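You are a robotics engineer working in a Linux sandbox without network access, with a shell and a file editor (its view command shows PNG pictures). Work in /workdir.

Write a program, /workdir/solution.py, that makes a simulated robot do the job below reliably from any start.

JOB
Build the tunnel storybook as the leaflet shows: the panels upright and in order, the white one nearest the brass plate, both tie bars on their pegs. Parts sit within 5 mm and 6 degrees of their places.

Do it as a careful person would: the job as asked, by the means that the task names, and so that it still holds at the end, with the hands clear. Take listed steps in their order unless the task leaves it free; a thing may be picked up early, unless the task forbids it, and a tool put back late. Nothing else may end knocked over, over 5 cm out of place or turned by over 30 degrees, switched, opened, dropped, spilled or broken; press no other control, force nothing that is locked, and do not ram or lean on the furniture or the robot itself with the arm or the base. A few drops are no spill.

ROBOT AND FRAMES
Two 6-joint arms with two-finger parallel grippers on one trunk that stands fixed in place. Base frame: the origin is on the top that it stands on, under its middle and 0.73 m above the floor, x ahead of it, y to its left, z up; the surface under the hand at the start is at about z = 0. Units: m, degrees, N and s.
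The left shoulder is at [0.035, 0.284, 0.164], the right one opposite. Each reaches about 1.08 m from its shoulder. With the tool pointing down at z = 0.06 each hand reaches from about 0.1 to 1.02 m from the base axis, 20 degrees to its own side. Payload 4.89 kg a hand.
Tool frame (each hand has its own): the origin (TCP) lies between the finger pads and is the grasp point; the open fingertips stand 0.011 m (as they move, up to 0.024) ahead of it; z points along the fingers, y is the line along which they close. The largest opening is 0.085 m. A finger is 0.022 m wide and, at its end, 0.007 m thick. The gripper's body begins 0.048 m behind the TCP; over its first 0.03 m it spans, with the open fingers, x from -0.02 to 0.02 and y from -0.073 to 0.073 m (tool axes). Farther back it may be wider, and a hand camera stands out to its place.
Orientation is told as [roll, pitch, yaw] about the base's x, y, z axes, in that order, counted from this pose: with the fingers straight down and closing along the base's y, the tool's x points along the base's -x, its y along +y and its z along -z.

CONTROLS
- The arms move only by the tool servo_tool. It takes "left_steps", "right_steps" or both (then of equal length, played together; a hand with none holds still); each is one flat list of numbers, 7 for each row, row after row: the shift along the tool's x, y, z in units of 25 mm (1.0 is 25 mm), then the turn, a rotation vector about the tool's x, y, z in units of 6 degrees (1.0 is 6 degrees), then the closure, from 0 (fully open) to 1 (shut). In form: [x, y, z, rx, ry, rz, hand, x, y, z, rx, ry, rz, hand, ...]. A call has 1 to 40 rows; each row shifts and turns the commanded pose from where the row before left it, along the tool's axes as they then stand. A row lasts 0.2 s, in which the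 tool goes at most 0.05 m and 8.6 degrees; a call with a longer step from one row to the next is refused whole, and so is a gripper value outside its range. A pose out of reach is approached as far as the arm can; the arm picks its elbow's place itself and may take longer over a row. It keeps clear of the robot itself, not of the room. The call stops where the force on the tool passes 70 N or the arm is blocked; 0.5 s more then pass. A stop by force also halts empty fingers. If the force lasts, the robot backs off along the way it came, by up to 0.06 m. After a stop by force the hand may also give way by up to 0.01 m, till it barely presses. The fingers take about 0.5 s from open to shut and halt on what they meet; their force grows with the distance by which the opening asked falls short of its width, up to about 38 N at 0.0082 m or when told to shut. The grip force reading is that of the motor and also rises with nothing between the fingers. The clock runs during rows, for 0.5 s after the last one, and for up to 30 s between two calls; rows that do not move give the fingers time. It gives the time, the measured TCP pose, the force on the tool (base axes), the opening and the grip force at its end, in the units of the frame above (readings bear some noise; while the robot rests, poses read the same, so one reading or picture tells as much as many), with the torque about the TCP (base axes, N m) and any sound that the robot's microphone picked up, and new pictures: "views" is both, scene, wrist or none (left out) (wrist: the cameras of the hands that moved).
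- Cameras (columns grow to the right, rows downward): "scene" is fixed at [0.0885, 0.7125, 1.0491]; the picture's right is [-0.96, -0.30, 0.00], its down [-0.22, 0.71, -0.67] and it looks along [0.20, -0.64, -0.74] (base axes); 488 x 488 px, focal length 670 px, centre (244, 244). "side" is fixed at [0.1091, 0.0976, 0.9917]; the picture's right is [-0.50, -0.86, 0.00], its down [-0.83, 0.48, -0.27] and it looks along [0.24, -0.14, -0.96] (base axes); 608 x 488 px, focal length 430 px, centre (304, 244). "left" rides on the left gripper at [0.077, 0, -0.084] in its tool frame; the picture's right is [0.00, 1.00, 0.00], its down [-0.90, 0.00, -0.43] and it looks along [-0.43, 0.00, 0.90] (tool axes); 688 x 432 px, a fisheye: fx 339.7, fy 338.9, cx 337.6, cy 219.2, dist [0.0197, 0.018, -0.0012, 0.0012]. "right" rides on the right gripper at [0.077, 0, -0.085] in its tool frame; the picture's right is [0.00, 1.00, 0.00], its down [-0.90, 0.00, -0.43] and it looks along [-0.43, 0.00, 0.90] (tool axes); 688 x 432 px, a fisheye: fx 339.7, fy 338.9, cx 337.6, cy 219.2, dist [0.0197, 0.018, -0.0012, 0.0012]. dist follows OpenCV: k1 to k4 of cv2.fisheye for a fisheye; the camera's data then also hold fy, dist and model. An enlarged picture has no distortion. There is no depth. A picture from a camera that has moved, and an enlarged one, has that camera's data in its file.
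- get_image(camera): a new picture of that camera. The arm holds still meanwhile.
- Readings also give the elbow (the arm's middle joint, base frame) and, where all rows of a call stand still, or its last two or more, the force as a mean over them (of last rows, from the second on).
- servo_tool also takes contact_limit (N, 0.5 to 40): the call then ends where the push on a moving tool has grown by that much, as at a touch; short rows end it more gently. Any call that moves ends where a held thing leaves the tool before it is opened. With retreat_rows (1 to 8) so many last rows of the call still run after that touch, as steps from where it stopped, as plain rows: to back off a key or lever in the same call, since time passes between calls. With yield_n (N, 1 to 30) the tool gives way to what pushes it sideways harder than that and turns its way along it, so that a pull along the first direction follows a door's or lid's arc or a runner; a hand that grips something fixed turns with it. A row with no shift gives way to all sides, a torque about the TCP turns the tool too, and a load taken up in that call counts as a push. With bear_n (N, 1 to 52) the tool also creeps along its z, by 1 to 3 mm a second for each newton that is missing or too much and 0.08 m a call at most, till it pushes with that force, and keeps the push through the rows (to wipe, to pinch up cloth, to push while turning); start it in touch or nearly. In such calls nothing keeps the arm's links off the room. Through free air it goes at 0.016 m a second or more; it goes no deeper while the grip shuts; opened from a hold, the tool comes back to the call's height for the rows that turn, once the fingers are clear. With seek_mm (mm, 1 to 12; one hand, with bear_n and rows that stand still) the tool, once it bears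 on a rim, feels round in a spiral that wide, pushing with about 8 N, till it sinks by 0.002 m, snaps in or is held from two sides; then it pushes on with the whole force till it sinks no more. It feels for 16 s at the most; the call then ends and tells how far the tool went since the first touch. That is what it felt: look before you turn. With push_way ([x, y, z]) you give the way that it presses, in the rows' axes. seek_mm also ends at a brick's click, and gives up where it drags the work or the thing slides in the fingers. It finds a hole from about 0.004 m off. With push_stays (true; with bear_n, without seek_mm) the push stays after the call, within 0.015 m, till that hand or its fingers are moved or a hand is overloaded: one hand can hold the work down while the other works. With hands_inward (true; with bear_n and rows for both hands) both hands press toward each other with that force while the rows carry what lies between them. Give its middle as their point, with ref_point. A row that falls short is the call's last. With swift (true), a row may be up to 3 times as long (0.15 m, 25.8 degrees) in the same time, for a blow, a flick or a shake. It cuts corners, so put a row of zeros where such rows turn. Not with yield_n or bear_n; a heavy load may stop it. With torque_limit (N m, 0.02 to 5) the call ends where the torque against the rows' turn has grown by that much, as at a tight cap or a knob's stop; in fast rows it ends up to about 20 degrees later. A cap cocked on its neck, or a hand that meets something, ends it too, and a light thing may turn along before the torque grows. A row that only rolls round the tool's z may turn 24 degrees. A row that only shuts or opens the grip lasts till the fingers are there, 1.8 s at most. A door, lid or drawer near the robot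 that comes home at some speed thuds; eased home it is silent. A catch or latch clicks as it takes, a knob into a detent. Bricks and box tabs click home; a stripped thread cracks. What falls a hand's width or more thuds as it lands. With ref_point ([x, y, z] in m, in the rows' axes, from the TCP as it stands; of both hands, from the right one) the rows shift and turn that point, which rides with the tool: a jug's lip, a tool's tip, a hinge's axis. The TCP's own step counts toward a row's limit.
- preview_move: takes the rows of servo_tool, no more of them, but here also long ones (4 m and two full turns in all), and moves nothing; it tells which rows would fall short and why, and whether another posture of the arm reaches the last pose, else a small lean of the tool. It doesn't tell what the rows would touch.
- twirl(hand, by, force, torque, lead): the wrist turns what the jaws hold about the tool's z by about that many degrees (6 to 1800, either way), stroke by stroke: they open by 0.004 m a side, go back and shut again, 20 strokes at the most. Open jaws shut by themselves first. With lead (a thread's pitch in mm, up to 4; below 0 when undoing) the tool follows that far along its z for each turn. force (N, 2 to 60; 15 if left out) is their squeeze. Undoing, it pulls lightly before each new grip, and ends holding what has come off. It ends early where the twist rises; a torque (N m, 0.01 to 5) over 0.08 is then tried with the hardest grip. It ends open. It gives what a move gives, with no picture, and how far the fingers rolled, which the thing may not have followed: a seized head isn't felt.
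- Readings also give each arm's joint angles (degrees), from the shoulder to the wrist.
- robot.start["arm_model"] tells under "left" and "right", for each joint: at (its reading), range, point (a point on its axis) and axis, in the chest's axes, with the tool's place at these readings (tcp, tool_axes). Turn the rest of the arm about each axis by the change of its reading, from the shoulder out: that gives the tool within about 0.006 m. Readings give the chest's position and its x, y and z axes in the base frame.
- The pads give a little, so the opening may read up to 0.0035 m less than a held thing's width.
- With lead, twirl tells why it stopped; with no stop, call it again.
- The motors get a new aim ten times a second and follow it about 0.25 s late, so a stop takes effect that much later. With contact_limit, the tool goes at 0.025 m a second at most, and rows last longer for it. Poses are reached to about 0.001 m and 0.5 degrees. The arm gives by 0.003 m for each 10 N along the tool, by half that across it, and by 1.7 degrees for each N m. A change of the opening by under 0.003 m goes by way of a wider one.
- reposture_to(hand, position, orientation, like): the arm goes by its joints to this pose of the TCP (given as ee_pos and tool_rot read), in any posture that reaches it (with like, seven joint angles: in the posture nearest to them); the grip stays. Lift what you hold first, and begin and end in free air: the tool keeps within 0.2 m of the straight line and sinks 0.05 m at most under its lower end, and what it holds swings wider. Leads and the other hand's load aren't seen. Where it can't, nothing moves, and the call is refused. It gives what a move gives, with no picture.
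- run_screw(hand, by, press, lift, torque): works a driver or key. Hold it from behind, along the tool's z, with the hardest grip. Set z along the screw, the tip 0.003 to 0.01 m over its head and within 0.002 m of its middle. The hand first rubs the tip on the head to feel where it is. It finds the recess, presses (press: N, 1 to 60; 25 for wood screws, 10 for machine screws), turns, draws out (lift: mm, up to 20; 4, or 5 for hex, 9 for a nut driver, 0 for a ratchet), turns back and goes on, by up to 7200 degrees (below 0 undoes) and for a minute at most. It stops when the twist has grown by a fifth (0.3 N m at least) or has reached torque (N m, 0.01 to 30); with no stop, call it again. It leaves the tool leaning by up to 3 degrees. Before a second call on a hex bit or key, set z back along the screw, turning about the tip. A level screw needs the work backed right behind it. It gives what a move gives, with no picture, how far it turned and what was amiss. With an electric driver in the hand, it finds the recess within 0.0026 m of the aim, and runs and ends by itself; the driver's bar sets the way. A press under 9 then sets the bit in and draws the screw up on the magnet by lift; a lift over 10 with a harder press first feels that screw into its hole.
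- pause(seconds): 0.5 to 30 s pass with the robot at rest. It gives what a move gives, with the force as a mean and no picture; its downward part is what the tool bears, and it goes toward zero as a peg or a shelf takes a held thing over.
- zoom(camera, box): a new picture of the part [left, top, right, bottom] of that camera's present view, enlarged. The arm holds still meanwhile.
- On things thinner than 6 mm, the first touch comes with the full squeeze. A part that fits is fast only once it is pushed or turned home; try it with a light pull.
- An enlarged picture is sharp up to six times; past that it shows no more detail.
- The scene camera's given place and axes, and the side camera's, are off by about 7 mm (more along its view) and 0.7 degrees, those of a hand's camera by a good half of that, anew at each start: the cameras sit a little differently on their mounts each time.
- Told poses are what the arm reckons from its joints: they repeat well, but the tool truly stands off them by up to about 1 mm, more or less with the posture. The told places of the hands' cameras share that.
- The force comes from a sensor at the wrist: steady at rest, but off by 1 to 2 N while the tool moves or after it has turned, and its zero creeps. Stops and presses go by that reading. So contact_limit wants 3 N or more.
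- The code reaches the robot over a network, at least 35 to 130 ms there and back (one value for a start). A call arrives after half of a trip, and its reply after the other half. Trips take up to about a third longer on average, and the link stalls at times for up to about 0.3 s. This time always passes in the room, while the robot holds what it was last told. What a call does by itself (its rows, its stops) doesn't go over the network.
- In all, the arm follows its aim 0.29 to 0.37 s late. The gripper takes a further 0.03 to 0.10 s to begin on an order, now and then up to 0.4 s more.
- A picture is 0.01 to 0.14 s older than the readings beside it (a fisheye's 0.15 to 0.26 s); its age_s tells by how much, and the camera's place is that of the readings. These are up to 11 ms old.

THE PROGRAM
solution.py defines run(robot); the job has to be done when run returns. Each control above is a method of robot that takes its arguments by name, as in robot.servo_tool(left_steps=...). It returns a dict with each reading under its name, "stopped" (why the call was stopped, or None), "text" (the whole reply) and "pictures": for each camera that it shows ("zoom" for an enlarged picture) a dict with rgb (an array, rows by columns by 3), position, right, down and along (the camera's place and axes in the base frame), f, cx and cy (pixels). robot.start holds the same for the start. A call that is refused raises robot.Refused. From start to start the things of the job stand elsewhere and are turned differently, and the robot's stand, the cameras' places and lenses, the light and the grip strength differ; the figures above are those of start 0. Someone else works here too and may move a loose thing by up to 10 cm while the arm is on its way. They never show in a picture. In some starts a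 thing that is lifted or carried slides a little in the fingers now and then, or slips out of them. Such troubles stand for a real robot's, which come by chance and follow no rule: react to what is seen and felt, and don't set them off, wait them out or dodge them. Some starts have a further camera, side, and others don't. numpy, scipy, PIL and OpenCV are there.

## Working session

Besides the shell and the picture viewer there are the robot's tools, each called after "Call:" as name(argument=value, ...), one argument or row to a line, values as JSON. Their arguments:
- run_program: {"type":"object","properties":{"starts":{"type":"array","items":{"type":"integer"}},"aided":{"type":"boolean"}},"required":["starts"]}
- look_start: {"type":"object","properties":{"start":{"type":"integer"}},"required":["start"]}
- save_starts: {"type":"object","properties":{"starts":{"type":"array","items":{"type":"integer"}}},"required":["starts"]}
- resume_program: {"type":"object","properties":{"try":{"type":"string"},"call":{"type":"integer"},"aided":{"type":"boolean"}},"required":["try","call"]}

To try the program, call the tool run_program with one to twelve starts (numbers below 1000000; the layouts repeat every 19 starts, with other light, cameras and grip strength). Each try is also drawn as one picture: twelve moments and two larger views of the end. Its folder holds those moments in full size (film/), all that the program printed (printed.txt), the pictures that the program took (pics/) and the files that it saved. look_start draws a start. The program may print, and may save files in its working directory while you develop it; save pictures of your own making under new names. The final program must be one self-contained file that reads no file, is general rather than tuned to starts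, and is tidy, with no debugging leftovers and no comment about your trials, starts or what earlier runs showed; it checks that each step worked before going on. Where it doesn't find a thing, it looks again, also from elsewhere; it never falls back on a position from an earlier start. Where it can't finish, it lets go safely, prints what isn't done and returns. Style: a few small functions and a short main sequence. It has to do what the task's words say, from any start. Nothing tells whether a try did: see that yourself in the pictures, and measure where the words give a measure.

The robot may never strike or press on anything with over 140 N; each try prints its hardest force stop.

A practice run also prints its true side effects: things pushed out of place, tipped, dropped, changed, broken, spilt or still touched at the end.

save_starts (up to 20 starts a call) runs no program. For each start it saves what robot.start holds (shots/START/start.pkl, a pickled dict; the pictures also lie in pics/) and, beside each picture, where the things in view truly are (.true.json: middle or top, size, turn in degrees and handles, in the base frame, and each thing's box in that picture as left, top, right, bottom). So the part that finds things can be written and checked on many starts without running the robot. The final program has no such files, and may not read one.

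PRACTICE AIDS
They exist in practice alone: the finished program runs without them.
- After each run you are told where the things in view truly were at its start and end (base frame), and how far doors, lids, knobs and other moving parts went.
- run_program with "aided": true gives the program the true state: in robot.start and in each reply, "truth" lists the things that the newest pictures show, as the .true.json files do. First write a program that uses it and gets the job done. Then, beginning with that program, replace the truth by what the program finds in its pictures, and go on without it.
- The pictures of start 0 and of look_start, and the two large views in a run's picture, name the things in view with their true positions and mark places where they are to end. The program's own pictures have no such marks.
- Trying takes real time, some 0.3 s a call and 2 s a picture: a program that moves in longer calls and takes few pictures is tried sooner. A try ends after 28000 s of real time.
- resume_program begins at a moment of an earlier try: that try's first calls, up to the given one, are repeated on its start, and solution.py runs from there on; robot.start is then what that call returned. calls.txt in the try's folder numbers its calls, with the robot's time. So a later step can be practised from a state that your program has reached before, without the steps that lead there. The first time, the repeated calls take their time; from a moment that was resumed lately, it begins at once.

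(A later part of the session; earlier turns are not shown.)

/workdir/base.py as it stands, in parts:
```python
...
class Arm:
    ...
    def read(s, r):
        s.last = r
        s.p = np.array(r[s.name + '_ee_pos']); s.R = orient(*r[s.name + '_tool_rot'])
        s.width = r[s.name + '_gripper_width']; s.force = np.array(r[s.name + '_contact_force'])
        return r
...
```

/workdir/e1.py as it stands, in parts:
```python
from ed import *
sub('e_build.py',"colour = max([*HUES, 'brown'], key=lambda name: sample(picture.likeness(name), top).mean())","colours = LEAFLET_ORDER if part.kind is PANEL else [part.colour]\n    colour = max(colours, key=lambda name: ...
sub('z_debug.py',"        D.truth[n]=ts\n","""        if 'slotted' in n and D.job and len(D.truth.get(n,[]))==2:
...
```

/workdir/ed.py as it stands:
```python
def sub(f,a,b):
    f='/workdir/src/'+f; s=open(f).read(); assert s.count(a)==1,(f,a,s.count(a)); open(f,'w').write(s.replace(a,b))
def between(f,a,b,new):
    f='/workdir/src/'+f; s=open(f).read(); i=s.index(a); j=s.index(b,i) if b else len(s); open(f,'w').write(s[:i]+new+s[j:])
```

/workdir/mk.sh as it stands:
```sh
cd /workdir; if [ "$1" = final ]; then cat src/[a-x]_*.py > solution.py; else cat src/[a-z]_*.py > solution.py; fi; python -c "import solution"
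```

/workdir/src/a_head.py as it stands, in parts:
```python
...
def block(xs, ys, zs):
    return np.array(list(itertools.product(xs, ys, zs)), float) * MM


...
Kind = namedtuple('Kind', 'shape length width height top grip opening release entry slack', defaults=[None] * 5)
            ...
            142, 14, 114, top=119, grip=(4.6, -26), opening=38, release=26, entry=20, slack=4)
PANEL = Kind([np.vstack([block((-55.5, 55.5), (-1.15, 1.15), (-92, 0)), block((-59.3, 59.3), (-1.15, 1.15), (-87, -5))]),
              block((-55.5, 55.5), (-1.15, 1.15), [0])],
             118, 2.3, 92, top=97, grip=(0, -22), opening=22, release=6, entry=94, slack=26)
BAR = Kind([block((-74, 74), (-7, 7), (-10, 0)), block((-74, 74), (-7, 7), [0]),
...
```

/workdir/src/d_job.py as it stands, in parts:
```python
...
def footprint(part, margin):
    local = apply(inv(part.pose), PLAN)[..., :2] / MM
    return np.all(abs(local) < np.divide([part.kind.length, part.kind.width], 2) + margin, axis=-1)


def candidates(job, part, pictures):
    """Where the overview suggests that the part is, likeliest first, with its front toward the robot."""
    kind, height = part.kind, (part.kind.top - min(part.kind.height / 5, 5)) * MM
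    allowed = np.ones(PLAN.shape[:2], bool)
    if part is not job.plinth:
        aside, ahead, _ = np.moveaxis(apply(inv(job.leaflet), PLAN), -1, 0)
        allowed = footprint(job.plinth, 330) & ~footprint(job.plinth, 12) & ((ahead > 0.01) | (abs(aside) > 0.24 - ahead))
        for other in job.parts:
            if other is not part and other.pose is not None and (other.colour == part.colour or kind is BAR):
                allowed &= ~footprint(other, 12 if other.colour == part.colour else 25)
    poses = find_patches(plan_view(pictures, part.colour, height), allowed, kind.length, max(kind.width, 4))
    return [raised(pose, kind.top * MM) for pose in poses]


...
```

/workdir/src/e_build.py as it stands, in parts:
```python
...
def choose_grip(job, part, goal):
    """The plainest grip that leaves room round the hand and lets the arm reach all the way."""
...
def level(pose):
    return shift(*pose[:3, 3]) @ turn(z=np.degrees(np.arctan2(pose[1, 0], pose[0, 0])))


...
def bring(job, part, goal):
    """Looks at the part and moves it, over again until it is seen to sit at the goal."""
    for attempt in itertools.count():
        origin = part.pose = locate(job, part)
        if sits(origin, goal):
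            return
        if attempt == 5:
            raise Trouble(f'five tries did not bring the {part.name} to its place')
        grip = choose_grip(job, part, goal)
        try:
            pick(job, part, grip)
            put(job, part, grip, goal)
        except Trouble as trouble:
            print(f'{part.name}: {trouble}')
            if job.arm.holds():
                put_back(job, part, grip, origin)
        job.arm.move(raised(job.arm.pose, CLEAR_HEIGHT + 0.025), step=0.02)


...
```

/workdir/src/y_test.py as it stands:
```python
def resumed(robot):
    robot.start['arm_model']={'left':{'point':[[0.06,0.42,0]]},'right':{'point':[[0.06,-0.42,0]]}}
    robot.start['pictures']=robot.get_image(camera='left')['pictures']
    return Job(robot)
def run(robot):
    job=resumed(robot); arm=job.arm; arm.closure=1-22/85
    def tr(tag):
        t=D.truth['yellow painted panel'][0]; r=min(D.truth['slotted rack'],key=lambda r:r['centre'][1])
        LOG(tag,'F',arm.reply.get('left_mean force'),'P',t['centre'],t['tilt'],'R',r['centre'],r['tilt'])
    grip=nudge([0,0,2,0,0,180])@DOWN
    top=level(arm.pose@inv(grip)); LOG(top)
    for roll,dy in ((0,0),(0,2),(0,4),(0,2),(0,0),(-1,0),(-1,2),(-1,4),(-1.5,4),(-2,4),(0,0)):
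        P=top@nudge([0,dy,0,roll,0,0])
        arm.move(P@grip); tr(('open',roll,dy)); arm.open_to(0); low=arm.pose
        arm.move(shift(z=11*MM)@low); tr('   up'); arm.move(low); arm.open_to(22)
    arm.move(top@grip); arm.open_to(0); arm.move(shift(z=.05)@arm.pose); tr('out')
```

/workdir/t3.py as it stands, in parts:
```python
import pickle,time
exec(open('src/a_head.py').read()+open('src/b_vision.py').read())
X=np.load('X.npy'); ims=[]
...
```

```bash
cd /workdir; cp src/y_test.py y_resume2.txt; cp y_keep.txt src/y_test.py; python - <<'E'
from ed import *
sub('e_build.py','''        grip = choose_grip(job, part, goal)
        try:
''','''        if part.kind is PANEL:  # gripped at a lean, it would wedge in its slot and take the rack along
            origin = part.pose = level(origin)
        grip = choose_grip(job, part, goal)
        try:
''')
sub('a_head.py','''PANEL = Kind([np.vstack([block((-55.5, 55.5), (-1.15, 1.15), (-92, 0)), block((-59.3, 59.3), (-1.15, 1.15), (-87, -5))]),
''','''PANEL = Kind([np.vstack([block((-55.5, 55.5), (-1.15, 1.15), (-92, 0)),
                         block((-59.3, 59.3), (-1.15, 1.15), (-87, -5))]),
''')
sub('d_job.py','''        allowed = footprint(job.plinth, 330) & ~footprint(job.plinth, 12) & ((ahead > 0.01) | (abs(aside) > 0.24 - ahead))
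''','''        allowed = footprint(job.plinth, 330) & ~footprint(job.plinth, 12)
        allowed &= (ahead > 0.01) | (abs(aside) > 0.24 - ahead)
''')
s=open('src/a_head.py').read().rstrip('\n')+'\n'; open('src/a_head.py','w').write(s)
E
sh mk.sh final; awk 'length>120{print FILENAME": "FNR}' solution.py; python -m pyflakes solution.py 2>&1 | head; python -m pycodestyle --max-line-length=120 solution.py 2>&1 | head; grep -c "" solution.py; sed -n 136,150p solution.py; cp solution.py old/final_v1.py
```

```text
python3.13: No module named pyflakes
python3.13: No module named pycodestyle
840
    """The parts in the order of the leaflet's steps. The plinth's x points away from its brass plate."""
    return ([Part(name + ' side', SIDE, 'black', nudge([0, y, 94, 0, 0, yaw]))
             for name, y, yaw in (('left', 63.25, 180), ('right', -63.25, 0))]
            + [Part(colour + ' panel', PANEL, colour, nudge([59.5 - 17 * groove, 0, 92, 0, 0, 90]))
               for groove, colour in enumerate(LEAFLET_ORDER)]
            + [Part(name + ' tie bar', BAR, 'brown', nudge([x, 0, 104, 0, 0, 90]))
               for name, x in (('back', 65), ('front', -65))])


# ---------------------------------------------------------------- pictures

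def sample(image, pixels):
    """The image's values at an array of pixel positions."""
    at = pixels.reshape(len(pixels), -1, 2).astype(np.float32)
    values = cv2.remap(image, at, None, cv2.INTER_LINEAR, borderMode=cv2.BORDER_REPLICATE)
```

Call:
run_program(
  starts=[34,35,36,37,38,39,40,41,42,43],
)

```text
start 34: the program ran to its end; ended at 472 s after 271 calls; force stops 0; side effects: none; picture: runs/027_start34/film.png
truly, at the start (base frame, m): black pleated side middle [0.457, 0.197, 0.069], turned -180.0 degrees; black pleated side middle [0.411, -0.296, 0.069], turned 174.0 degrees; white painted panel middle [0.317, -0.287, 0.051], turned -96.0 degrees; green painted panel middle [0.273, 0.196, 0.051], turned -90.0 degrees; yellow painted panel middle [0.227, -0.278, 0.051], turned -96.0 degrees; teal painted panel middle [0.408, 0.196, 0.051], turned -90.0 degrees; pink painted panel middle [0.362, -0.291, 0.051], turned -96.0 degrees; blue painted panel middle [0.318, 0.196, 0.051], turned -90.0 degrees; red painted panel middle [0.272, -0.283, 0.051], turned -96.0 degrees; orange painted panel middle [0.363, 0.196, 0.051], turned -90.0 degrees; dark tie bar middle [0.095, 0.051, 0.005], turned 71.0 degrees; dark tie bar middle [0.474, -0.087, 0.005], turned -96.0 degrees; storybook leaflet middle [0.607, -0.095, 0.133], turned -89.0 degrees; brown front cover middle [0.49, 0.442, 0.014], turned -90.0 degrees; dark wooden plinth middle [0.34, -0.062, 0.019], turned -90.0 degrees; orange page flap middle [0.405, 0.42, 0.012], turned to -0.0 degrees (shut 180.0, open 0.0)
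truly, at the end (base frame, m): black pleated side middle [0.341, -0.004, 0.076], turned -90.0 degrees; black pleated side middle [0.341, -0.121, 0.076], turned 90.0 degrees; white painted panel middle [0.281, -0.063, 0.078], turned -90.0 degrees; green painted panel middle [0.299, -0.063, 0.078], turned -90.0 degrees; yellow painted panel middle [0.316, -0.063, 0.078], turned -90.0 degrees; teal painted panel middle [0.333, -0.063, 0.078], turned -90.0 degrees; pink painted panel middle [0.35, -0.063, 0.078], turned -90.0 degrees; blue painted panel middle [0.366, -0.063, 0.078], turned -90.0 degrees; red painted panel middle [0.383, -0.063, 0.078], turned -90.0 degrees; orange painted panel middle [0.4, -0.063, 0.078], turned -90.0 degrees; dark tie bar middle [0.276, -0.062, 0.131], turned 90.0 degrees; dark tie bar middle [0.406, -0.063, 0.131], turned -90.0 degrees; dark wooden plinth middle [0.341, -0.063, 0.019], turned -90.0 degrees; slotted rack middle [0.328, -0.288, 0.01], turned -96.0 degrees; storybook leaflet middle [0.607, -0.095, 0.133], turned -89.0 degrees; slotted rack middle [0.374, 0.196, 0.01], turned -90.0 degrees
truly, parts that move: orange page flap turns from 180 (shut) to 0 (open) degrees: -0 at the start, -0 to -0 on the way, -0 at the end; purple page flap turns from 180 (shut) to 0 (open) degrees: -0 at the start, -0 to -0 on the way, -0 at the end
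pink panel: stopped in row 9 (left hand): the held thing left the tool; the commanded pose is now the measured one
yellow panel: stopped in row 7 (left hand): the held thing left the tool; the commanded pose is now the measured one
The storybook is built.

start 35: the program ran to its end; ended at 455 s after 255 calls; force stops 0; side effects: none; picture: runs/027_start35/film.png
truly, at the start (base frame, m): black pleated side middle [0.431, 0.191, 0.069], turned -164.0 degrees; black pleated side middle [0.433, -0.35, 0.069], turned 166.0 degrees; white painted panel middle [0.342, -0.326, 0.051], turned -104.0 degrees; green painted panel middle [0.253, 0.141, 0.051], turned -74.0 degrees; yellow painted panel middle [0.254, -0.304, 0.051], turned -104.0 degrees; teal painted panel middle [0.383, 0.178, 0.051], turned -74.0 degrees; pink painted panel middle [0.385, -0.337, 0.051], turned -104.0 degrees; blue painted panel middle [0.297, 0.154, 0.051], turned -74.0 degrees; red painted panel middle [0.298, -0.315, 0.051], turned -104.0 degrees; orange painted panel middle [0.34, 0.166, 0.051], turned -74.0 degrees; dark tie bar middle [0.191, -0.019, 0.005], turned -124.0 degrees; dark tie bar middle [0.145, -0.186, 0.005], turned 175.0 degrees; storybook leaflet middle [0.605, -0.14, 0.133], turned -93.0 degrees; brown front cover middle [0.49, 0.442, 0.014], turned -90.0 degrees; orange page flap middle [0.405, 0.42, 0.012], turned to -0.0 degrees (shut 180.0, open 0.0); slotted rack middle [0.348, 0.168, 0.01], turned -74.0 degrees
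truly, at the end (base frame, m): black pleated side middle [0.341, -0.004, 0.076], turned -90.0 degrees; black pleated side middle [0.341, -0.121, 0.076], turned 90.0 degrees; white painted panel middle [0.281, -0.063, 0.078], turned -90.0 degrees; green painted panel middle [0.299, -0.063, 0.078], turned -90.0 degrees; yellow painted panel middle [0.316, -0.063, 0.078], turned -90.0 degrees; teal painted panel middle [0.333, -0.062, 0.078], turned -90.0 degrees; pink painted panel middle [0.349, -0.063, 0.078], turned -90.0 degrees; blue painted panel middle [0.366, -0.063, 0.078], turned -90.0 degrees; red painted panel middle [0.384, -0.063, 0.078], turned -90.0 degrees; orange painted panel middle [0.401, -0.063, 0.078], turned -90.0 degrees; dark tie bar middle [0.405, -0.063, 0.131], turned -90.0 degrees; dark tie bar middle [0.275, -0.063, 0.131], turned 90.0 degrees; dark wooden plinth middle [0.341, -0.063, 0.019], turned -90.0 degrees; slotted rack middle [0.351, -0.329, 0.01], turned -105.0 degrees; storybook leaflet middle [0.605, -0.14, 0.133], turned -93.0 degrees; slotted rack middle [0.347, 0.168, 0.01], turned -74.0 degrees
truly, parts that move: orange page flap turns from 180 (shut) to 0 (open) degrees: -0 at the start, -0 to -0 on the way, -0 at the end; purple page flap turns from 180 (shut) to 0 (open) degrees: -0 at the start, -0 to -0 on the way, -0 at the end
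The storybook is built.

start 36: the program ran to its end; ended at 537 s after 284 calls; force stops 0; side effects: none; picture: runs/027_start36/film.png
truly, at the start (base frame, m): black pleated side middle [0.379, 0.166, 0.069], turned 165.0 degrees; black pleated side middle [0.394, -0.328, 0.069], turned 173.0 degrees; white painted panel middle [0.3, -0.317, 0.051], turned -97.0 degrees; green painted panel middle [0.201, 0.213, 0.051], turned -105.0 degrees; yellow painted panel middle [0.211, -0.305, 0.051], turned -97.0 degrees; teal painted panel middle [0.331, 0.178, 0.051], turned -105.0 degrees; pink painted panel middle [0.345, -0.322, 0.051], turned -97.0 degrees; blue painted panel middle [0.244, 0.201, 0.051], turned -105.0 degrees; red painted panel middle [0.256, -0.311, 0.051], turned -97.0 degrees; orange painted panel middle [0.288, 0.19, 0.051], turned -105.0 degrees; dark tie bar middle [0.135, 0.006, 0.005], turned -176.0 degrees; dark tie bar middle [0.479, 0.008, 0.005], turned -89.0 degrees; storybook leaflet middle [0.617, -0.018, 0.133], turned -89.0 degrees; brown front cover middle [0.49, 0.442, 0.014], turned -90.0 degrees; orange page flap middle [0.405, 0.42, 0.012], turned to -0.0 degrees (shut 180.0, open 0.0); dark wooden plinth middle [0.34, -0.062, 0.019], turned -90.0 degrees
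truly, at the end (base frame, m): black pleated side middle [0.341, -0.004, 0.076], turned -90.0 degrees; black pleated side middle [0.341, -0.121, 0.076], turned 90.0 degrees; white painted panel middle [0.281, -0.062, 0.078], turned -90.0 degrees; green painted panel middle [0.299, -0.063, 0.078], turned -90.0 degrees; yellow painted panel middle [0.315, -0.063, 0.078], turned -90.0 degrees; teal painted panel middle [0.332, -0.063, 0.078], turned -90.0 degrees; pink painted panel middle [0.35, -0.063, 0.078], turned -90.0 degrees; blue painted panel middle [0.367, -0.063, 0.078], turned -90.0 degrees; red painted panel middle [0.383, -0.063, 0.078], turned -90.0 degrees; orange painted panel middle [0.4, -0.063, 0.078], turned -90.0 degrees; dark tie bar middle [0.276, -0.063, 0.131], turned -90.0 degrees; dark tie bar middle [0.406, -0.063, 0.131], turned -90.0 degrees; dark wooden plinth middle [0.341, -0.062, 0.019], turned -90.0 degrees; slotted rack middle [0.297, 0.187, 0.01], turned -105.0 degrees; storybook leaflet middle [0.617, -0.018, 0.133], turned -89.0 degrees; slotted rack middle [0.312, -0.318, 0.01], turned -97.0 degrees
truly, parts that move: orange page flap turns from 180 (shut) to 0 (open) degrees: -0 at the start, -0 to -0 on the way, -0 at the end; purple page flap turns from 180 (shut) to 0 (open) degrees: -0 at the start, -0 to -0 on the way, -0 at the end
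back tie bar: the fingers met something on their way
The storybook is built.

start 37: the program ran to its end; ended at 460 s after 253 calls; force stops 0; side effects: none; picture: runs/027_start37/film.png
truly, at the start (base frame, m): black pleated side middle [0.401, 0.079, 0.069], turned -178.0 degrees; black pleated side middle [0.473, -0.36, 0.069], turned 171.0 degrees; white painted panel middle [0.379, -0.345, 0.051], turned -99.0 degrees; green painted panel middle [0.216, 0.074, 0.051], turned -88.0 degrees; yellow painted panel middle [0.29, -0.331, 0.051], turned -99.0 degrees; teal painted panel middle [0.351, 0.078, 0.051], turned -88.0 degrees; pink painted panel middle [0.424, -0.352, 0.051], turned -99.0 degrees; blue painted panel middle [0.261, 0.075, 0.051], turned -88.0 degrees; red painted panel middle [0.335, -0.338, 0.051], turned -99.0 degrees; orange painted panel middle [0.306, 0.076, 0.051], turned -88.0 degrees; dark tie bar middle [0.114, -0.102, 0.005], turned 61.0 degrees; dark tie bar middle [0.516, -0.12, 0.005], turned -89.0 degrees; storybook leaflet middle [0.657, -0.034, 0.133], turned -86.0 degrees; slotted rack middle [0.387, -0.346, 0.01], turned -99.0 degrees; dark wooden plinth middle [0.39, -0.112, 0.019], turned -90.0 degrees; slotted rack middle [0.314, 0.076, 0.01], turned -88.0 degrees
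truly, at the end (base frame, m): black pleated side middle [0.391, -0.054, 0.076], turned -90.0 degrees; black pleated side middle [0.391, -0.171, 0.076], turned 90.0 degrees; white painted panel middle [0.332, -0.113, 0.078], turned -90.0 degrees; green painted panel middle [0.349, -0.112, 0.078], turned -90.0 degrees; yellow painted panel middle [0.366, -0.113, 0.078], turned -90.0 degrees; teal painted panel middle [0.382, -0.113, 0.078], turned -90.0 degrees; pink painted panel middle [0.4, -0.112, 0.078], turned -90.0 degrees; blue painted panel middle [0.416, -0.113, 0.078], turned -90.0 degrees; red painted panel middle [0.433, -0.113, 0.078], turned -90.0 degrees; orange painted panel middle [0.451, -0.113, 0.078], turned -90.0 degrees; dark tie bar middle [0.326, -0.112, 0.131], turned 90.0 degrees; dark tie bar middle [0.456, -0.112, 0.131], turned -90.0 degrees; dark wooden plinth middle [0.391, -0.113, 0.019], turned -90.0 degrees; slotted rack middle [0.316, 0.077, 0.01], turned -88.0 degrees; slotted rack middle [0.39, -0.347, 0.01], turned -99.0 degrees; storybook leaflet middle [0.657, -0.034, 0.133], turned -86.0 degrees
truly, parts that move: orange page flap turns from 180 (shut) to 0 (open) degrees: -0 at the start, -0 to -0 on the way, -0 at the end; purple page flap turns from 180 (shut) to 0 (open) degrees: -0 at the start, -0 to -0 on the way, -0 at the end
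The storybook is built.

start 38: the program ran to its end; ended at 487 s after 288 calls; force stops 0; side effects: none; picture: runs/027_start38/film.png
truly, at the start (base frame, m): black pleated side middle [0.457, 0.128, 0.069], turned 167.0 degrees; black pleated side middle [0.452, -0.294, 0.069], turned 176.0 degrees; white painted panel middle [0.357, -0.288, 0.051], turned -94.0 degrees; green painted panel middle [0.277, 0.169, 0.051], turned -103.0 degrees; yellow painted panel middle [0.268, -0.283, 0.051], turned -94.0 degrees; teal painted panel middle [0.409, 0.139, 0.051], turned -103.0 degrees; pink painted panel middle [0.402, -0.291, 0.051], turned -94.0 degrees; blue painted panel middle [0.321, 0.159, 0.051], turned -103.0 degrees; red painted panel middle [0.312, -0.286, 0.051], turned -94.0 degrees; orange painted panel middle [0.365, 0.149, 0.051], turned -103.0 degrees; dark tie bar middle [0.167, -0.347, 0.005], turned 80.0 degrees; dark tie bar middle [0.473, -0.094, 0.005], turned 80.0 degrees; storybook leaflet middle [0.624, -0.062, 0.133], turned -90.0 degrees; brown front cover middle [0.49, 0.442, 0.014], turned -90.0 degrees; orange page flap middle [0.405, 0.42, 0.012], turned to -0.0 degrees (shut 180.0, open 0.0); slotted rack middle [0.365, -0.289, 0.01], turned -94.0 degrees
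truly, at the end (base frame, m): black pleated side middle [0.341, -0.004, 0.076], turned -90.0 degrees; black pleated side middle [0.341, -0.121, 0.076], turned 90.0 degrees; white painted panel middle [0.281, -0.063, 0.078], turned -90.0 degrees; green painted panel middle [0.299, -0.063, 0.078], turned -90.0 degrees; yellow painted panel middle [0.316, -0.063, 0.078], turned -90.0 degrees; teal painted panel middle [0.333, -0.063, 0.078], turned -90.0 degrees; pink painted panel middle [0.35, -0.063, 0.078], turned -90.0 degrees; blue painted panel middle [0.366, -0.063, 0.078], turned -90.0 degrees; red painted panel middle [0.384, -0.063, 0.078], turned -90.0 degrees; orange painted panel middle [0.4, -0.063, 0.078], turned -90.0 degrees; dark tie bar middle [0.277, -0.063, 0.131], turned 90.0 degrees; dark tie bar middle [0.406, -0.063, 0.131], turned 90.0 degrees; dark wooden plinth middle [0.341, -0.063, 0.019], turned -90.0 degrees; slotted rack middle [0.375, 0.147, 0.01], turned -103.0 degrees; slotted rack middle [0.368, -0.289, 0.01], turned -94.0 degrees; storybook leaflet middle [0.624, -0.062, 0.133], turned -90.0 degrees
truly, parts that move: orange page flap turns from 180 (shut) to 0 (open) degrees: -0 at the start, -0 to -0 on the way, -0 at the end; purple page flap turns from 180 (shut) to 0 (open) degrees: -0 at the start, -0 to -0 on the way, -0 at the end
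front tie bar: it does not sit squarely in the fingers
The storybook is built.

start 39: the program ran to its end; ended at 466 s after 255 calls; force stops 0; side effects: none; picture: runs/027_start39/film.png
truly, at the start (base frame, m): black pleated side middle [0.501, 0.162, 0.069], turned -175.0 degrees; black pleated side middle [0.457, -0.307, 0.069], turned -176.0 degrees; white painted panel middle [0.362, -0.314, 0.051], turned -86.0 degrees; green painted panel middle [0.317, 0.146, 0.051], turned -85.0 degrees; yellow painted panel middle [0.272, -0.321, 0.051], turned -86.0 degrees; teal painted panel middle [0.452, 0.158, 0.051], turned -85.0 degrees; pink painted panel middle [0.407, -0.311, 0.051], turned -86.0 degrees; blue painted panel middle [0.362, 0.15, 0.051], turned -85.0 degrees; red painted panel middle [0.317, -0.317, 0.051], turned -86.0 degrees; orange painted panel middle [0.407, 0.154, 0.051], turned -85.0 degrees; dark tie bar middle [0.18, -0.067, 0.005], turned 81.0 degrees; dark tie bar middle [0.528, -0.055, 0.005], turned -93.0 degrees; storybook leaflet middle [0.671, -0.031, 0.133], turned -89.0 degrees; slotted rack middle [0.415, 0.155, 0.01], turned -85.0 degrees; slotted rack middle [0.37, -0.313, 0.01], turned -86.0 degrees; dark wooden plinth middle [0.39, -0.062, 0.019], turned -90.0 degrees
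truly, at the end (base frame, m): black pleated side middle [0.391, -0.121, 0.076], turned 90.0 degrees; black pleated side middle [0.391, -0.003, 0.076], turned -90.0 degrees; white painted panel middle [0.331, -0.063, 0.078], turned -90.0 degrees; green painted panel middle [0.349, -0.063, 0.078], turned -90.0 degrees; yellow painted panel middle [0.366, -0.063, 0.078], turned -90.0 degrees; teal painted panel middle [0.383, -0.062, 0.078], turned -90.0 degrees; pink painted panel middle [0.4, -0.063, 0.078], turned -90.0 degrees; blue painted panel middle [0.416, -0.062, 0.078], turned -90.0 degrees; red painted panel middle [0.433, -0.062, 0.078], turned -90.0 degrees; orange painted panel middle [0.45, -0.062, 0.078], turned -90.0 degrees; dark tie bar middle [0.456, -0.062, 0.131], turned 90.0 degrees; dark tie bar middle [0.326, -0.061, 0.131], turned -90.0 degrees; dark wooden plinth middle [0.391, -0.062, 0.019], turned -90.0 degrees; slotted rack middle [0.371, -0.313, 0.01], turned -86.0 degrees; slotted rack middle [0.415, 0.154, 0.01], turned -85.0 degrees; storybook leaflet middle [0.671, -0.031, 0.133], turned -89.0 degrees
truly, parts that move: purple page flap turns from 180 (shut) to 0 (open) degrees: -0 at the start, -0 to -0 on the way, -0 at the end; orange page flap turns from 180 (shut) to 0 (open) degrees: -0 at the start, -0 to -0 on the way, -0 at the end
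The storybook is built.

start 40: the program ran to its end; ended at 516 s after 284 calls; force stops 0; side effects: none; picture: runs/027_start40/film.png
truly, at the start (base frame, m): black pleated side middle [0.33, 0.04, 0.069], turned 177.0 degrees; black pleated side middle [0.403, -0.389, 0.069], turned -163.0 degrees; white painted panel middle [0.312, -0.416, 0.051], turned -73.0 degrees; green painted panel middle [0.146, 0.05, 0.051], turned -93.0 degrees; yellow painted panel middle [0.226, -0.442, 0.051], turned -73.0 degrees; teal painted panel middle [0.281, 0.042, 0.051], turned -93.0 degrees; pink painted panel middle [0.355, -0.404, 0.051], turned -73.0 degrees; blue painted panel middle [0.191, 0.047, 0.051], turned -93.0 degrees; red painted panel middle [0.269, -0.429, 0.051], turned -73.0 degrees; orange painted panel middle [0.236, 0.045, 0.051], turned -93.0 degrees; dark tie bar middle [0.096, -0.151, 0.005], turned -2.0 degrees; dark tie bar middle [0.419, -0.152, 0.005], turned -72.0 degrees; slotted rack middle [0.32, -0.414, 0.01], turned -73.0 degrees; storybook leaflet middle [0.572, -0.192, 0.133], turned -92.0 degrees; dark wooden plinth middle [0.29, -0.162, 0.019], turned -90.0 degrees; brown front cover middle [0.44, 0.343, 0.014], turned -90.0 degrees
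truly, at the end (base frame, m): black pleated side middle [0.29, -0.104, 0.076], turned -90.0 degrees; black pleated side middle [0.29, -0.221, 0.076], turned 90.0 degrees; white painted panel middle [0.231, -0.163, 0.078], turned -90.0 degrees; green painted panel middle [0.248, -0.163, 0.078], turned -90.0 degrees; yellow painted panel middle [0.265, -0.163, 0.078], turned -90.0 degrees; teal painted panel middle [0.282, -0.163, 0.078], turned -90.0 degrees; pink painted panel middle [0.299, -0.163, 0.078], turned -90.0 degrees; blue painted panel middle [0.316, -0.163, 0.078], turned -90.0 degrees; red painted panel middle [0.333, -0.163, 0.078], turned -90.0 degrees; orange painted panel middle [0.35, -0.163, 0.078], turned -90.0 degrees; dark tie bar middle [0.225, -0.162, 0.131], turned 90.0 degrees; dark tie bar middle [0.354, -0.162, 0.131], turned -90.0 degrees; dark wooden plinth middle [0.291, -0.163, 0.019], turned -90.0 degrees; slotted rack middle [0.24, 0.045, 0.01], turned -93.0 degrees; storybook leaflet middle [0.572, -0.192, 0.133], turned -92.0 degrees; slotted rack middle [0.318, -0.415, 0.01], turned -73.0 degrees
truly, parts that move: orange page flap turns from 180 (shut) to 0 (open) degrees: -0 at the start, -0 to -0 on the way, -0 at the end; purple page flap turns from 180 (shut) to 0 (open) degrees: -0 at the start, -0 to -0 on the way, -0 at the end
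back tie bar: the fingers did not close on it
The storybook is built.

start 41: the program ran to its end; ended at 457 s after 253 calls; force stops 0; side effects: none; picture: runs/027_start41/film.png
truly, at the start (base frame, m): black pleated side middle [0.514, 0.127, 0.069], turned 173.0 degrees; black pleated side middle [0.403, -0.319, 0.069], turned -156.0 degrees; white painted panel middle [0.316, -0.357, 0.051], turned -66.0 degrees; green painted panel middle [0.33, 0.149, 0.051], turned -97.0 degrees; yellow painted panel middle [0.234, -0.393, 0.051], turned -66.0 degrees; teal painted panel middle [0.464, 0.133, 0.051], turned -97.0 degrees; pink painted panel middle [0.357, -0.339, 0.051], turned -66.0 degrees; blue painted panel middle [0.375, 0.143, 0.051], turned -97.0 degrees; red painted panel middle [0.275, -0.375, 0.051], turned -66.0 degrees; orange painted panel middle [0.42, 0.138, 0.051], turned -97.0 degrees; dark tie bar middle [0.212, -0.079, 0.005], turned -179.0 degrees; dark tie bar middle [0.534, -0.178, 0.005], turned -92.0 degrees; storybook leaflet middle [0.674, -0.112, 0.133], turned -90.0 degrees; brown front cover middle [0.54, 0.392, 0.014], turned -90.0 degrees; orange page flap middle [0.455, 0.37, 0.012], turned to -0.0 degrees (shut 180.0, open 0.0); slotted rack middle [0.428, 0.137, 0.01], turned -97.0 degrees
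truly, at the end (base frame, m): black pleated side middle [0.39, -0.171, 0.076], turned 90.0 degrees; black pleated side middle [0.39, -0.055, 0.076], turned -90.0 degrees; white painted panel middle [0.331, -0.113, 0.078], turned -90.0 degrees; green painted panel middle [0.348, -0.113, 0.078], turned -90.0 degrees; yellow painted panel middle [0.365, -0.113, 0.078], turned -90.0 degrees; teal painted panel middle [0.382, -0.113, 0.078], turned -90.0 degrees; pink painted panel middle [0.399, -0.113, 0.078], turned -90.0 degrees; blue painted panel middle [0.416, -0.113, 0.078], turned -90.0 degrees; red painted panel middle [0.433, -0.113, 0.078], turned -90.0 degrees; orange painted panel middle [0.45, -0.113, 0.078], turned -90.0 degrees; dark tie bar middle [0.454, -0.113, 0.131], turned -90.0 degrees; dark tie bar middle [0.325, -0.113, 0.131], turned -90.0 degrees; dark wooden plinth middle [0.391, -0.113, 0.019], turned -90.0 degrees; slotted rack middle [0.425, 0.137, 0.01], turned -97.0 degrees; slotted rack middle [0.321, -0.354, 0.01], turned -66.0 degrees; storybook leaflet middle [0.674, -0.112, 0.133], turned -90.0 degrees
truly, parts that move: orange page flap turns from 180 (shut) to 0 (open) degrees: -0 at the start, -0 to -0 on the way, -0 at the end; purple page flap turns from 180 (shut) to 0 (open) degrees: -0 at the start, -0 to -0 on the way, -0 at the end
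The storybook is built.

start 42: the program ran to its end; ended at 478 s after 257 calls; force stops 0; side effects: none; picture: runs/027_start42/film.png
truly, at the start (base frame, m): black pleated side middle [0.421, 0.221, 0.069], turned -149.0 degrees; black pleated side middle [0.51, -0.306, 0.069], turned 173.0 degrees; white painted panel middle [0.416, -0.294, 0.051], turned -97.0 degrees; green painted panel middle [0.262, 0.126, 0.051], turned -59.0 degrees; yellow painted panel middle [0.327, -0.283, 0.051], turned -97.0 degrees; teal painted panel middle [0.378, 0.195, 0.051], turned -59.0 degrees; pink painted panel middle [0.46, -0.299, 0.051], turned -97.0 degrees; blue painted panel middle [0.301, 0.149, 0.051], turned -59.0 degrees; red painted panel middle [0.371, -0.288, 0.051], turned -97.0 degrees; orange painted panel middle [0.34, 0.172, 0.051], turned -59.0 degrees; dark tie bar middle [0.175, -0.317, 0.005], turned -154.0 degrees; dark tie bar middle [0.524, -0.079, 0.005], turned -103.0 degrees; storybook leaflet middle [0.672, -0.067, 0.133], turned -90.0 degrees; dark wooden plinth middle [0.39, -0.062, 0.019], turned -90.0 degrees; brown front cover middle [0.54, 0.443, 0.014], turned -90.0 degrees; orange page flap middle [0.455, 0.42, 0.012], turned to -0.0 degrees (shut 180.0, open 0.0)
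truly, at the end (base frame, m): black pleated side middle [0.391, -0.121, 0.076], turned 90.0 degrees; black pleated side middle [0.391, -0.004, 0.076], turned -90.0 degrees; white painted panel middle [0.332, -0.062, 0.078], turned -90.0 degrees; green painted panel middle [0.349, -0.062, 0.078], turned -90.0 degrees; yellow painted panel middle [0.366, -0.062, 0.078], turned -90.0 degrees; teal painted panel middle [0.383, -0.062, 0.078], turned -90.0 degrees; pink painted panel middle [0.4, -0.062, 0.078], turned -90.0 degrees; blue painted panel middle [0.417, -0.063, 0.078], turned -90.0 degrees; red painted panel middle [0.433, -0.063, 0.078], turned -90.0 degrees; orange painted panel middle [0.45, -0.062, 0.078], turned -90.0 degrees; dark tie bar middle [0.326, -0.062, 0.131], turned -90.0 degrees; dark tie bar middle [0.456, -0.063, 0.131], turned -90.0 degrees; dark wooden plinth middle [0.391, -0.062, 0.019], turned -90.0 degrees; slotted rack middle [0.426, -0.295, 0.01], turned -97.0 degrees; slotted rack middle [0.348, 0.177, 0.01], turned -59.0 degrees; storybook leaflet middle [0.672, -0.067, 0.133], turned -90.0 degrees
truly, parts that move: orange page flap turns from 180 (shut) to 0 (open) degrees: -0 at the start, -0 to -0 on the way, -0 at the end; purple page flap turns from 180 (shut) to 0 (open) degrees: -0 at the start, -0 to -0 on the way, -0 at the end
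The storybook is built.

start 43: the program ran to its end; ended at 429 s after 235 calls; force stops 0; side effects: none; picture: runs/027_start43/film.png
truly, at the start (base frame, m): black pleated side middle [0.424, 0.15, 0.069], turned -178.0 degrees; black pleated side middle [0.441, -0.252, 0.069], turned -166.0 degrees; white painted panel middle [0.349, -0.275, 0.051], turned -76.0 degrees; green painted panel middle [0.24, 0.143, 0.051], turned -88.0 degrees; yellow painted panel middle [0.261, -0.296, 0.051], turned -76.0 degrees; teal painted panel middle [0.375, 0.148, 0.051], turned -88.0 degrees; pink painted panel middle [0.393, -0.264, 0.051], turned -76.0 degrees; blue painted panel middle [0.285, 0.145, 0.051], turned -88.0 degrees; red painted panel middle [0.305, -0.285, 0.051], turned -76.0 degrees; orange painted panel middle [0.33, 0.147, 0.051], turned -88.0 degrees; dark tie bar middle [0.134, -0.261, 0.005], turned 61.0 degrees; dark tie bar middle [0.143, -0.025, 0.005], turned 98.0 degrees; storybook leaflet middle [0.608, -0.098, 0.133], turned -88.0 degrees; brown front cover middle [0.49, 0.442, 0.014], turned -90.0 degrees; orange page flap middle [0.405, 0.42, 0.012], turned to -0.0 degrees (shut 180.0, open 0.0); orange fold-up page middle [0.35, 0.442, 0.012], turned -90.0 degrees
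truly, at the end (base frame, m): black pleated side middle [0.34, -0.121, 0.076], turned 90.0 degrees; black pleated side middle [0.34, -0.004, 0.076], turned -90.0 degrees; white painted panel middle [0.281, -0.063, 0.078], turned -90.0 degrees; green painted panel middle [0.299, -0.063, 0.078], turned -90.0 degrees; yellow painted panel middle [0.316, -0.062, 0.078], turned -90.0 degrees; teal painted panel middle [0.333, -0.062, 0.078], turned -90.0 degrees; pink painted panel middle [0.35, -0.063, 0.078], turned -90.0 degrees; blue painted panel middle [0.366, -0.063, 0.078], turned -90.0 degrees; red painted panel middle [0.383, -0.062, 0.078], turned -90.0 degrees; orange painted panel middle [0.4, -0.063, 0.078], turned -90.0 degrees; dark tie bar middle [0.275, -0.062, 0.131], turned 90.0 degrees; dark tie bar middle [0.404, -0.062, 0.131], turned 90.0 degrees; dark wooden plinth middle [0.341, -0.063, 0.019], turned -90.0 degrees; slotted rack middle [0.358, -0.272, 0.01], turned -76.0 degrees; slotted rack middle [0.333, 0.147, 0.01], turned -88.0 degrees; storybook leaflet middle [0.608, -0.098, 0.133], turned -88.0 degrees
truly, parts that move: orange page flap turns from 180 (shut) to 0 (open) degrees: -0 at the start, -0 to -0 on the way, -0 at the end; purple page flap turns from 180 (shut) to 0 (open) degrees: -0 at the start, -0 to -0 on the way, -0 at the end
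The storybook is built.
```

```bash
cd /workdir; ls runs/027_start38/pics | grep png | tr '\n' ' '; sed -n '225,290p' runs/027_start38/calls.txt | awk '{printf "%s:%s:%s ", $1,$2,substr($4,1,4)}'
```

```text
000_left.png 000_right.png 000_scene.png 000_side.png 007_left.png 011_left.png 014_left.png 017_left.png 021_left.png 023_zoom.png 026_zoom.png 028_zoom.png 031_zoom.png 033_zoom.png 036_zoom.png 038_zoom.png 040_zoom.png 044_zoom.png 054_zoom.png 063_zoom.png 066_zoom.png 076_zoom.png 085_zoom.png 088_zoom.png 098_zoom.png 106_zoom.png 109_zoom.png 125_zoom.png 128_zoom.png 143_zoom.png 146_zoom.png 161_zoom.png 164_zoom.png 179_zoom.png 182_zoom.png 197_zoom.png 200_zoom.png 214_zoom.png 217_zoom.png 232_zoom.png 235_zoom.png 249_zoom.png 252_zoom.png 261_zoom.png 268_zoom.png 271_zoom.png 295_zoom.png 303_zoom.png 316_zoom.png 324_zoom.png 225:408.4:serv 226:409.8:serv 227:409.8:zoom 228:411.5:serv 229:414.1:serv 230:415.6:serv 231:417.2:serv 232:417.2:prev 233:419.0:serv 234:419.0:zoom 235:419.3:prev 236:422.5:serv 237:422.5:zoom 238:422.8:prev 239:422.9:prev 240:422.9:prev 241:423.0:prev 242:423.1:prev 243:423.1:prev 244:423.2:prev 245:423.2:prev 246:423.3:prev 247:423.4:prev 248:423.4:prev 249:423.5:prev 250:423.5:prev 251:423.6:prev 252:423.6:prev 253:423.7:prev 254:425.5:serv 255:431.8:serv 256:433.4:serv 257:436.5:serv 258:439.3:serv 259:440.6:serv 260:440.7:zoom 261:444.4:serv 262:453.2:serv 263:454.7:serv 264:457.7:serv 265:457.7:prev 266:459.3:serv 267:459.4:zoom 268:459.6:prev 269:459.7:prev 270:459.8:prev 271:459.8:prev 272:459.9:prev 273:459.9:prev 274:461.5:serv 275:467.9:serv 276:469.4:serv 277:472.4:serv 278:475.1:serv 279:476.5:serv 280:476.5:zoom 281:478.2:serv 282:480.7:serv 283:482.2:serv 284:483.8:serv 285:483.9:prev 286:485.6:serv 287:485.7:zoom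 288:487.4:serv 
```

View /workdir/runs/027_start34/film.png

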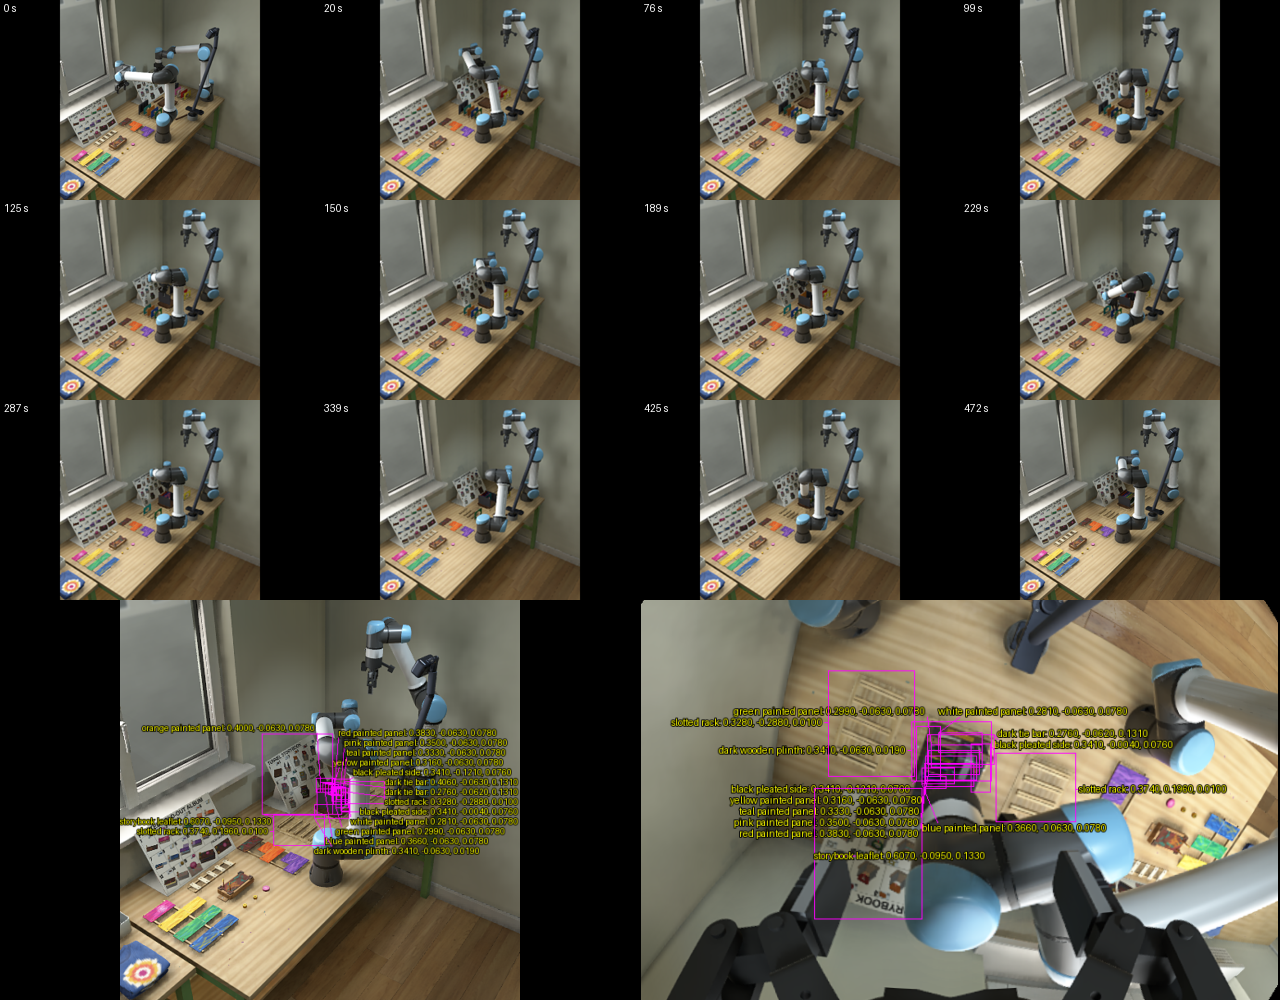

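```bash
cd /workdir; python - <<'E'
import cv2,glob,numpy as np
fs=[sorted(glob.glob(f'runs/027_start{s}/pics/*zoom.png'))[-1] for s in range(34,44)]+['runs/027_start38/pics/295_zoom.png','runs/027_start38/pics/316_zoom.png']
ims=[]
for f in fs:
    im=cv2.imread(f); im=(255*(im/255.)**.7).astype(np.uint8); im=cv2.copyMakeBorder(im,0,688-im.shape[0],0,688-im.shape[1],0); im=cv2.resize(im,(380,380),interpolation=cv2.INTER_AREA); cv2.putText(im,f[9:16]+' '+f[-12:-9],(5,20),0,.7,(0,255,255),2); ims.append(im)
cv2.imwrite('pics/b.png',np.vstack([np.hstack(ims[r:r+4]) for r in (0,4,8)]))
E
```

```text
(no output)
```

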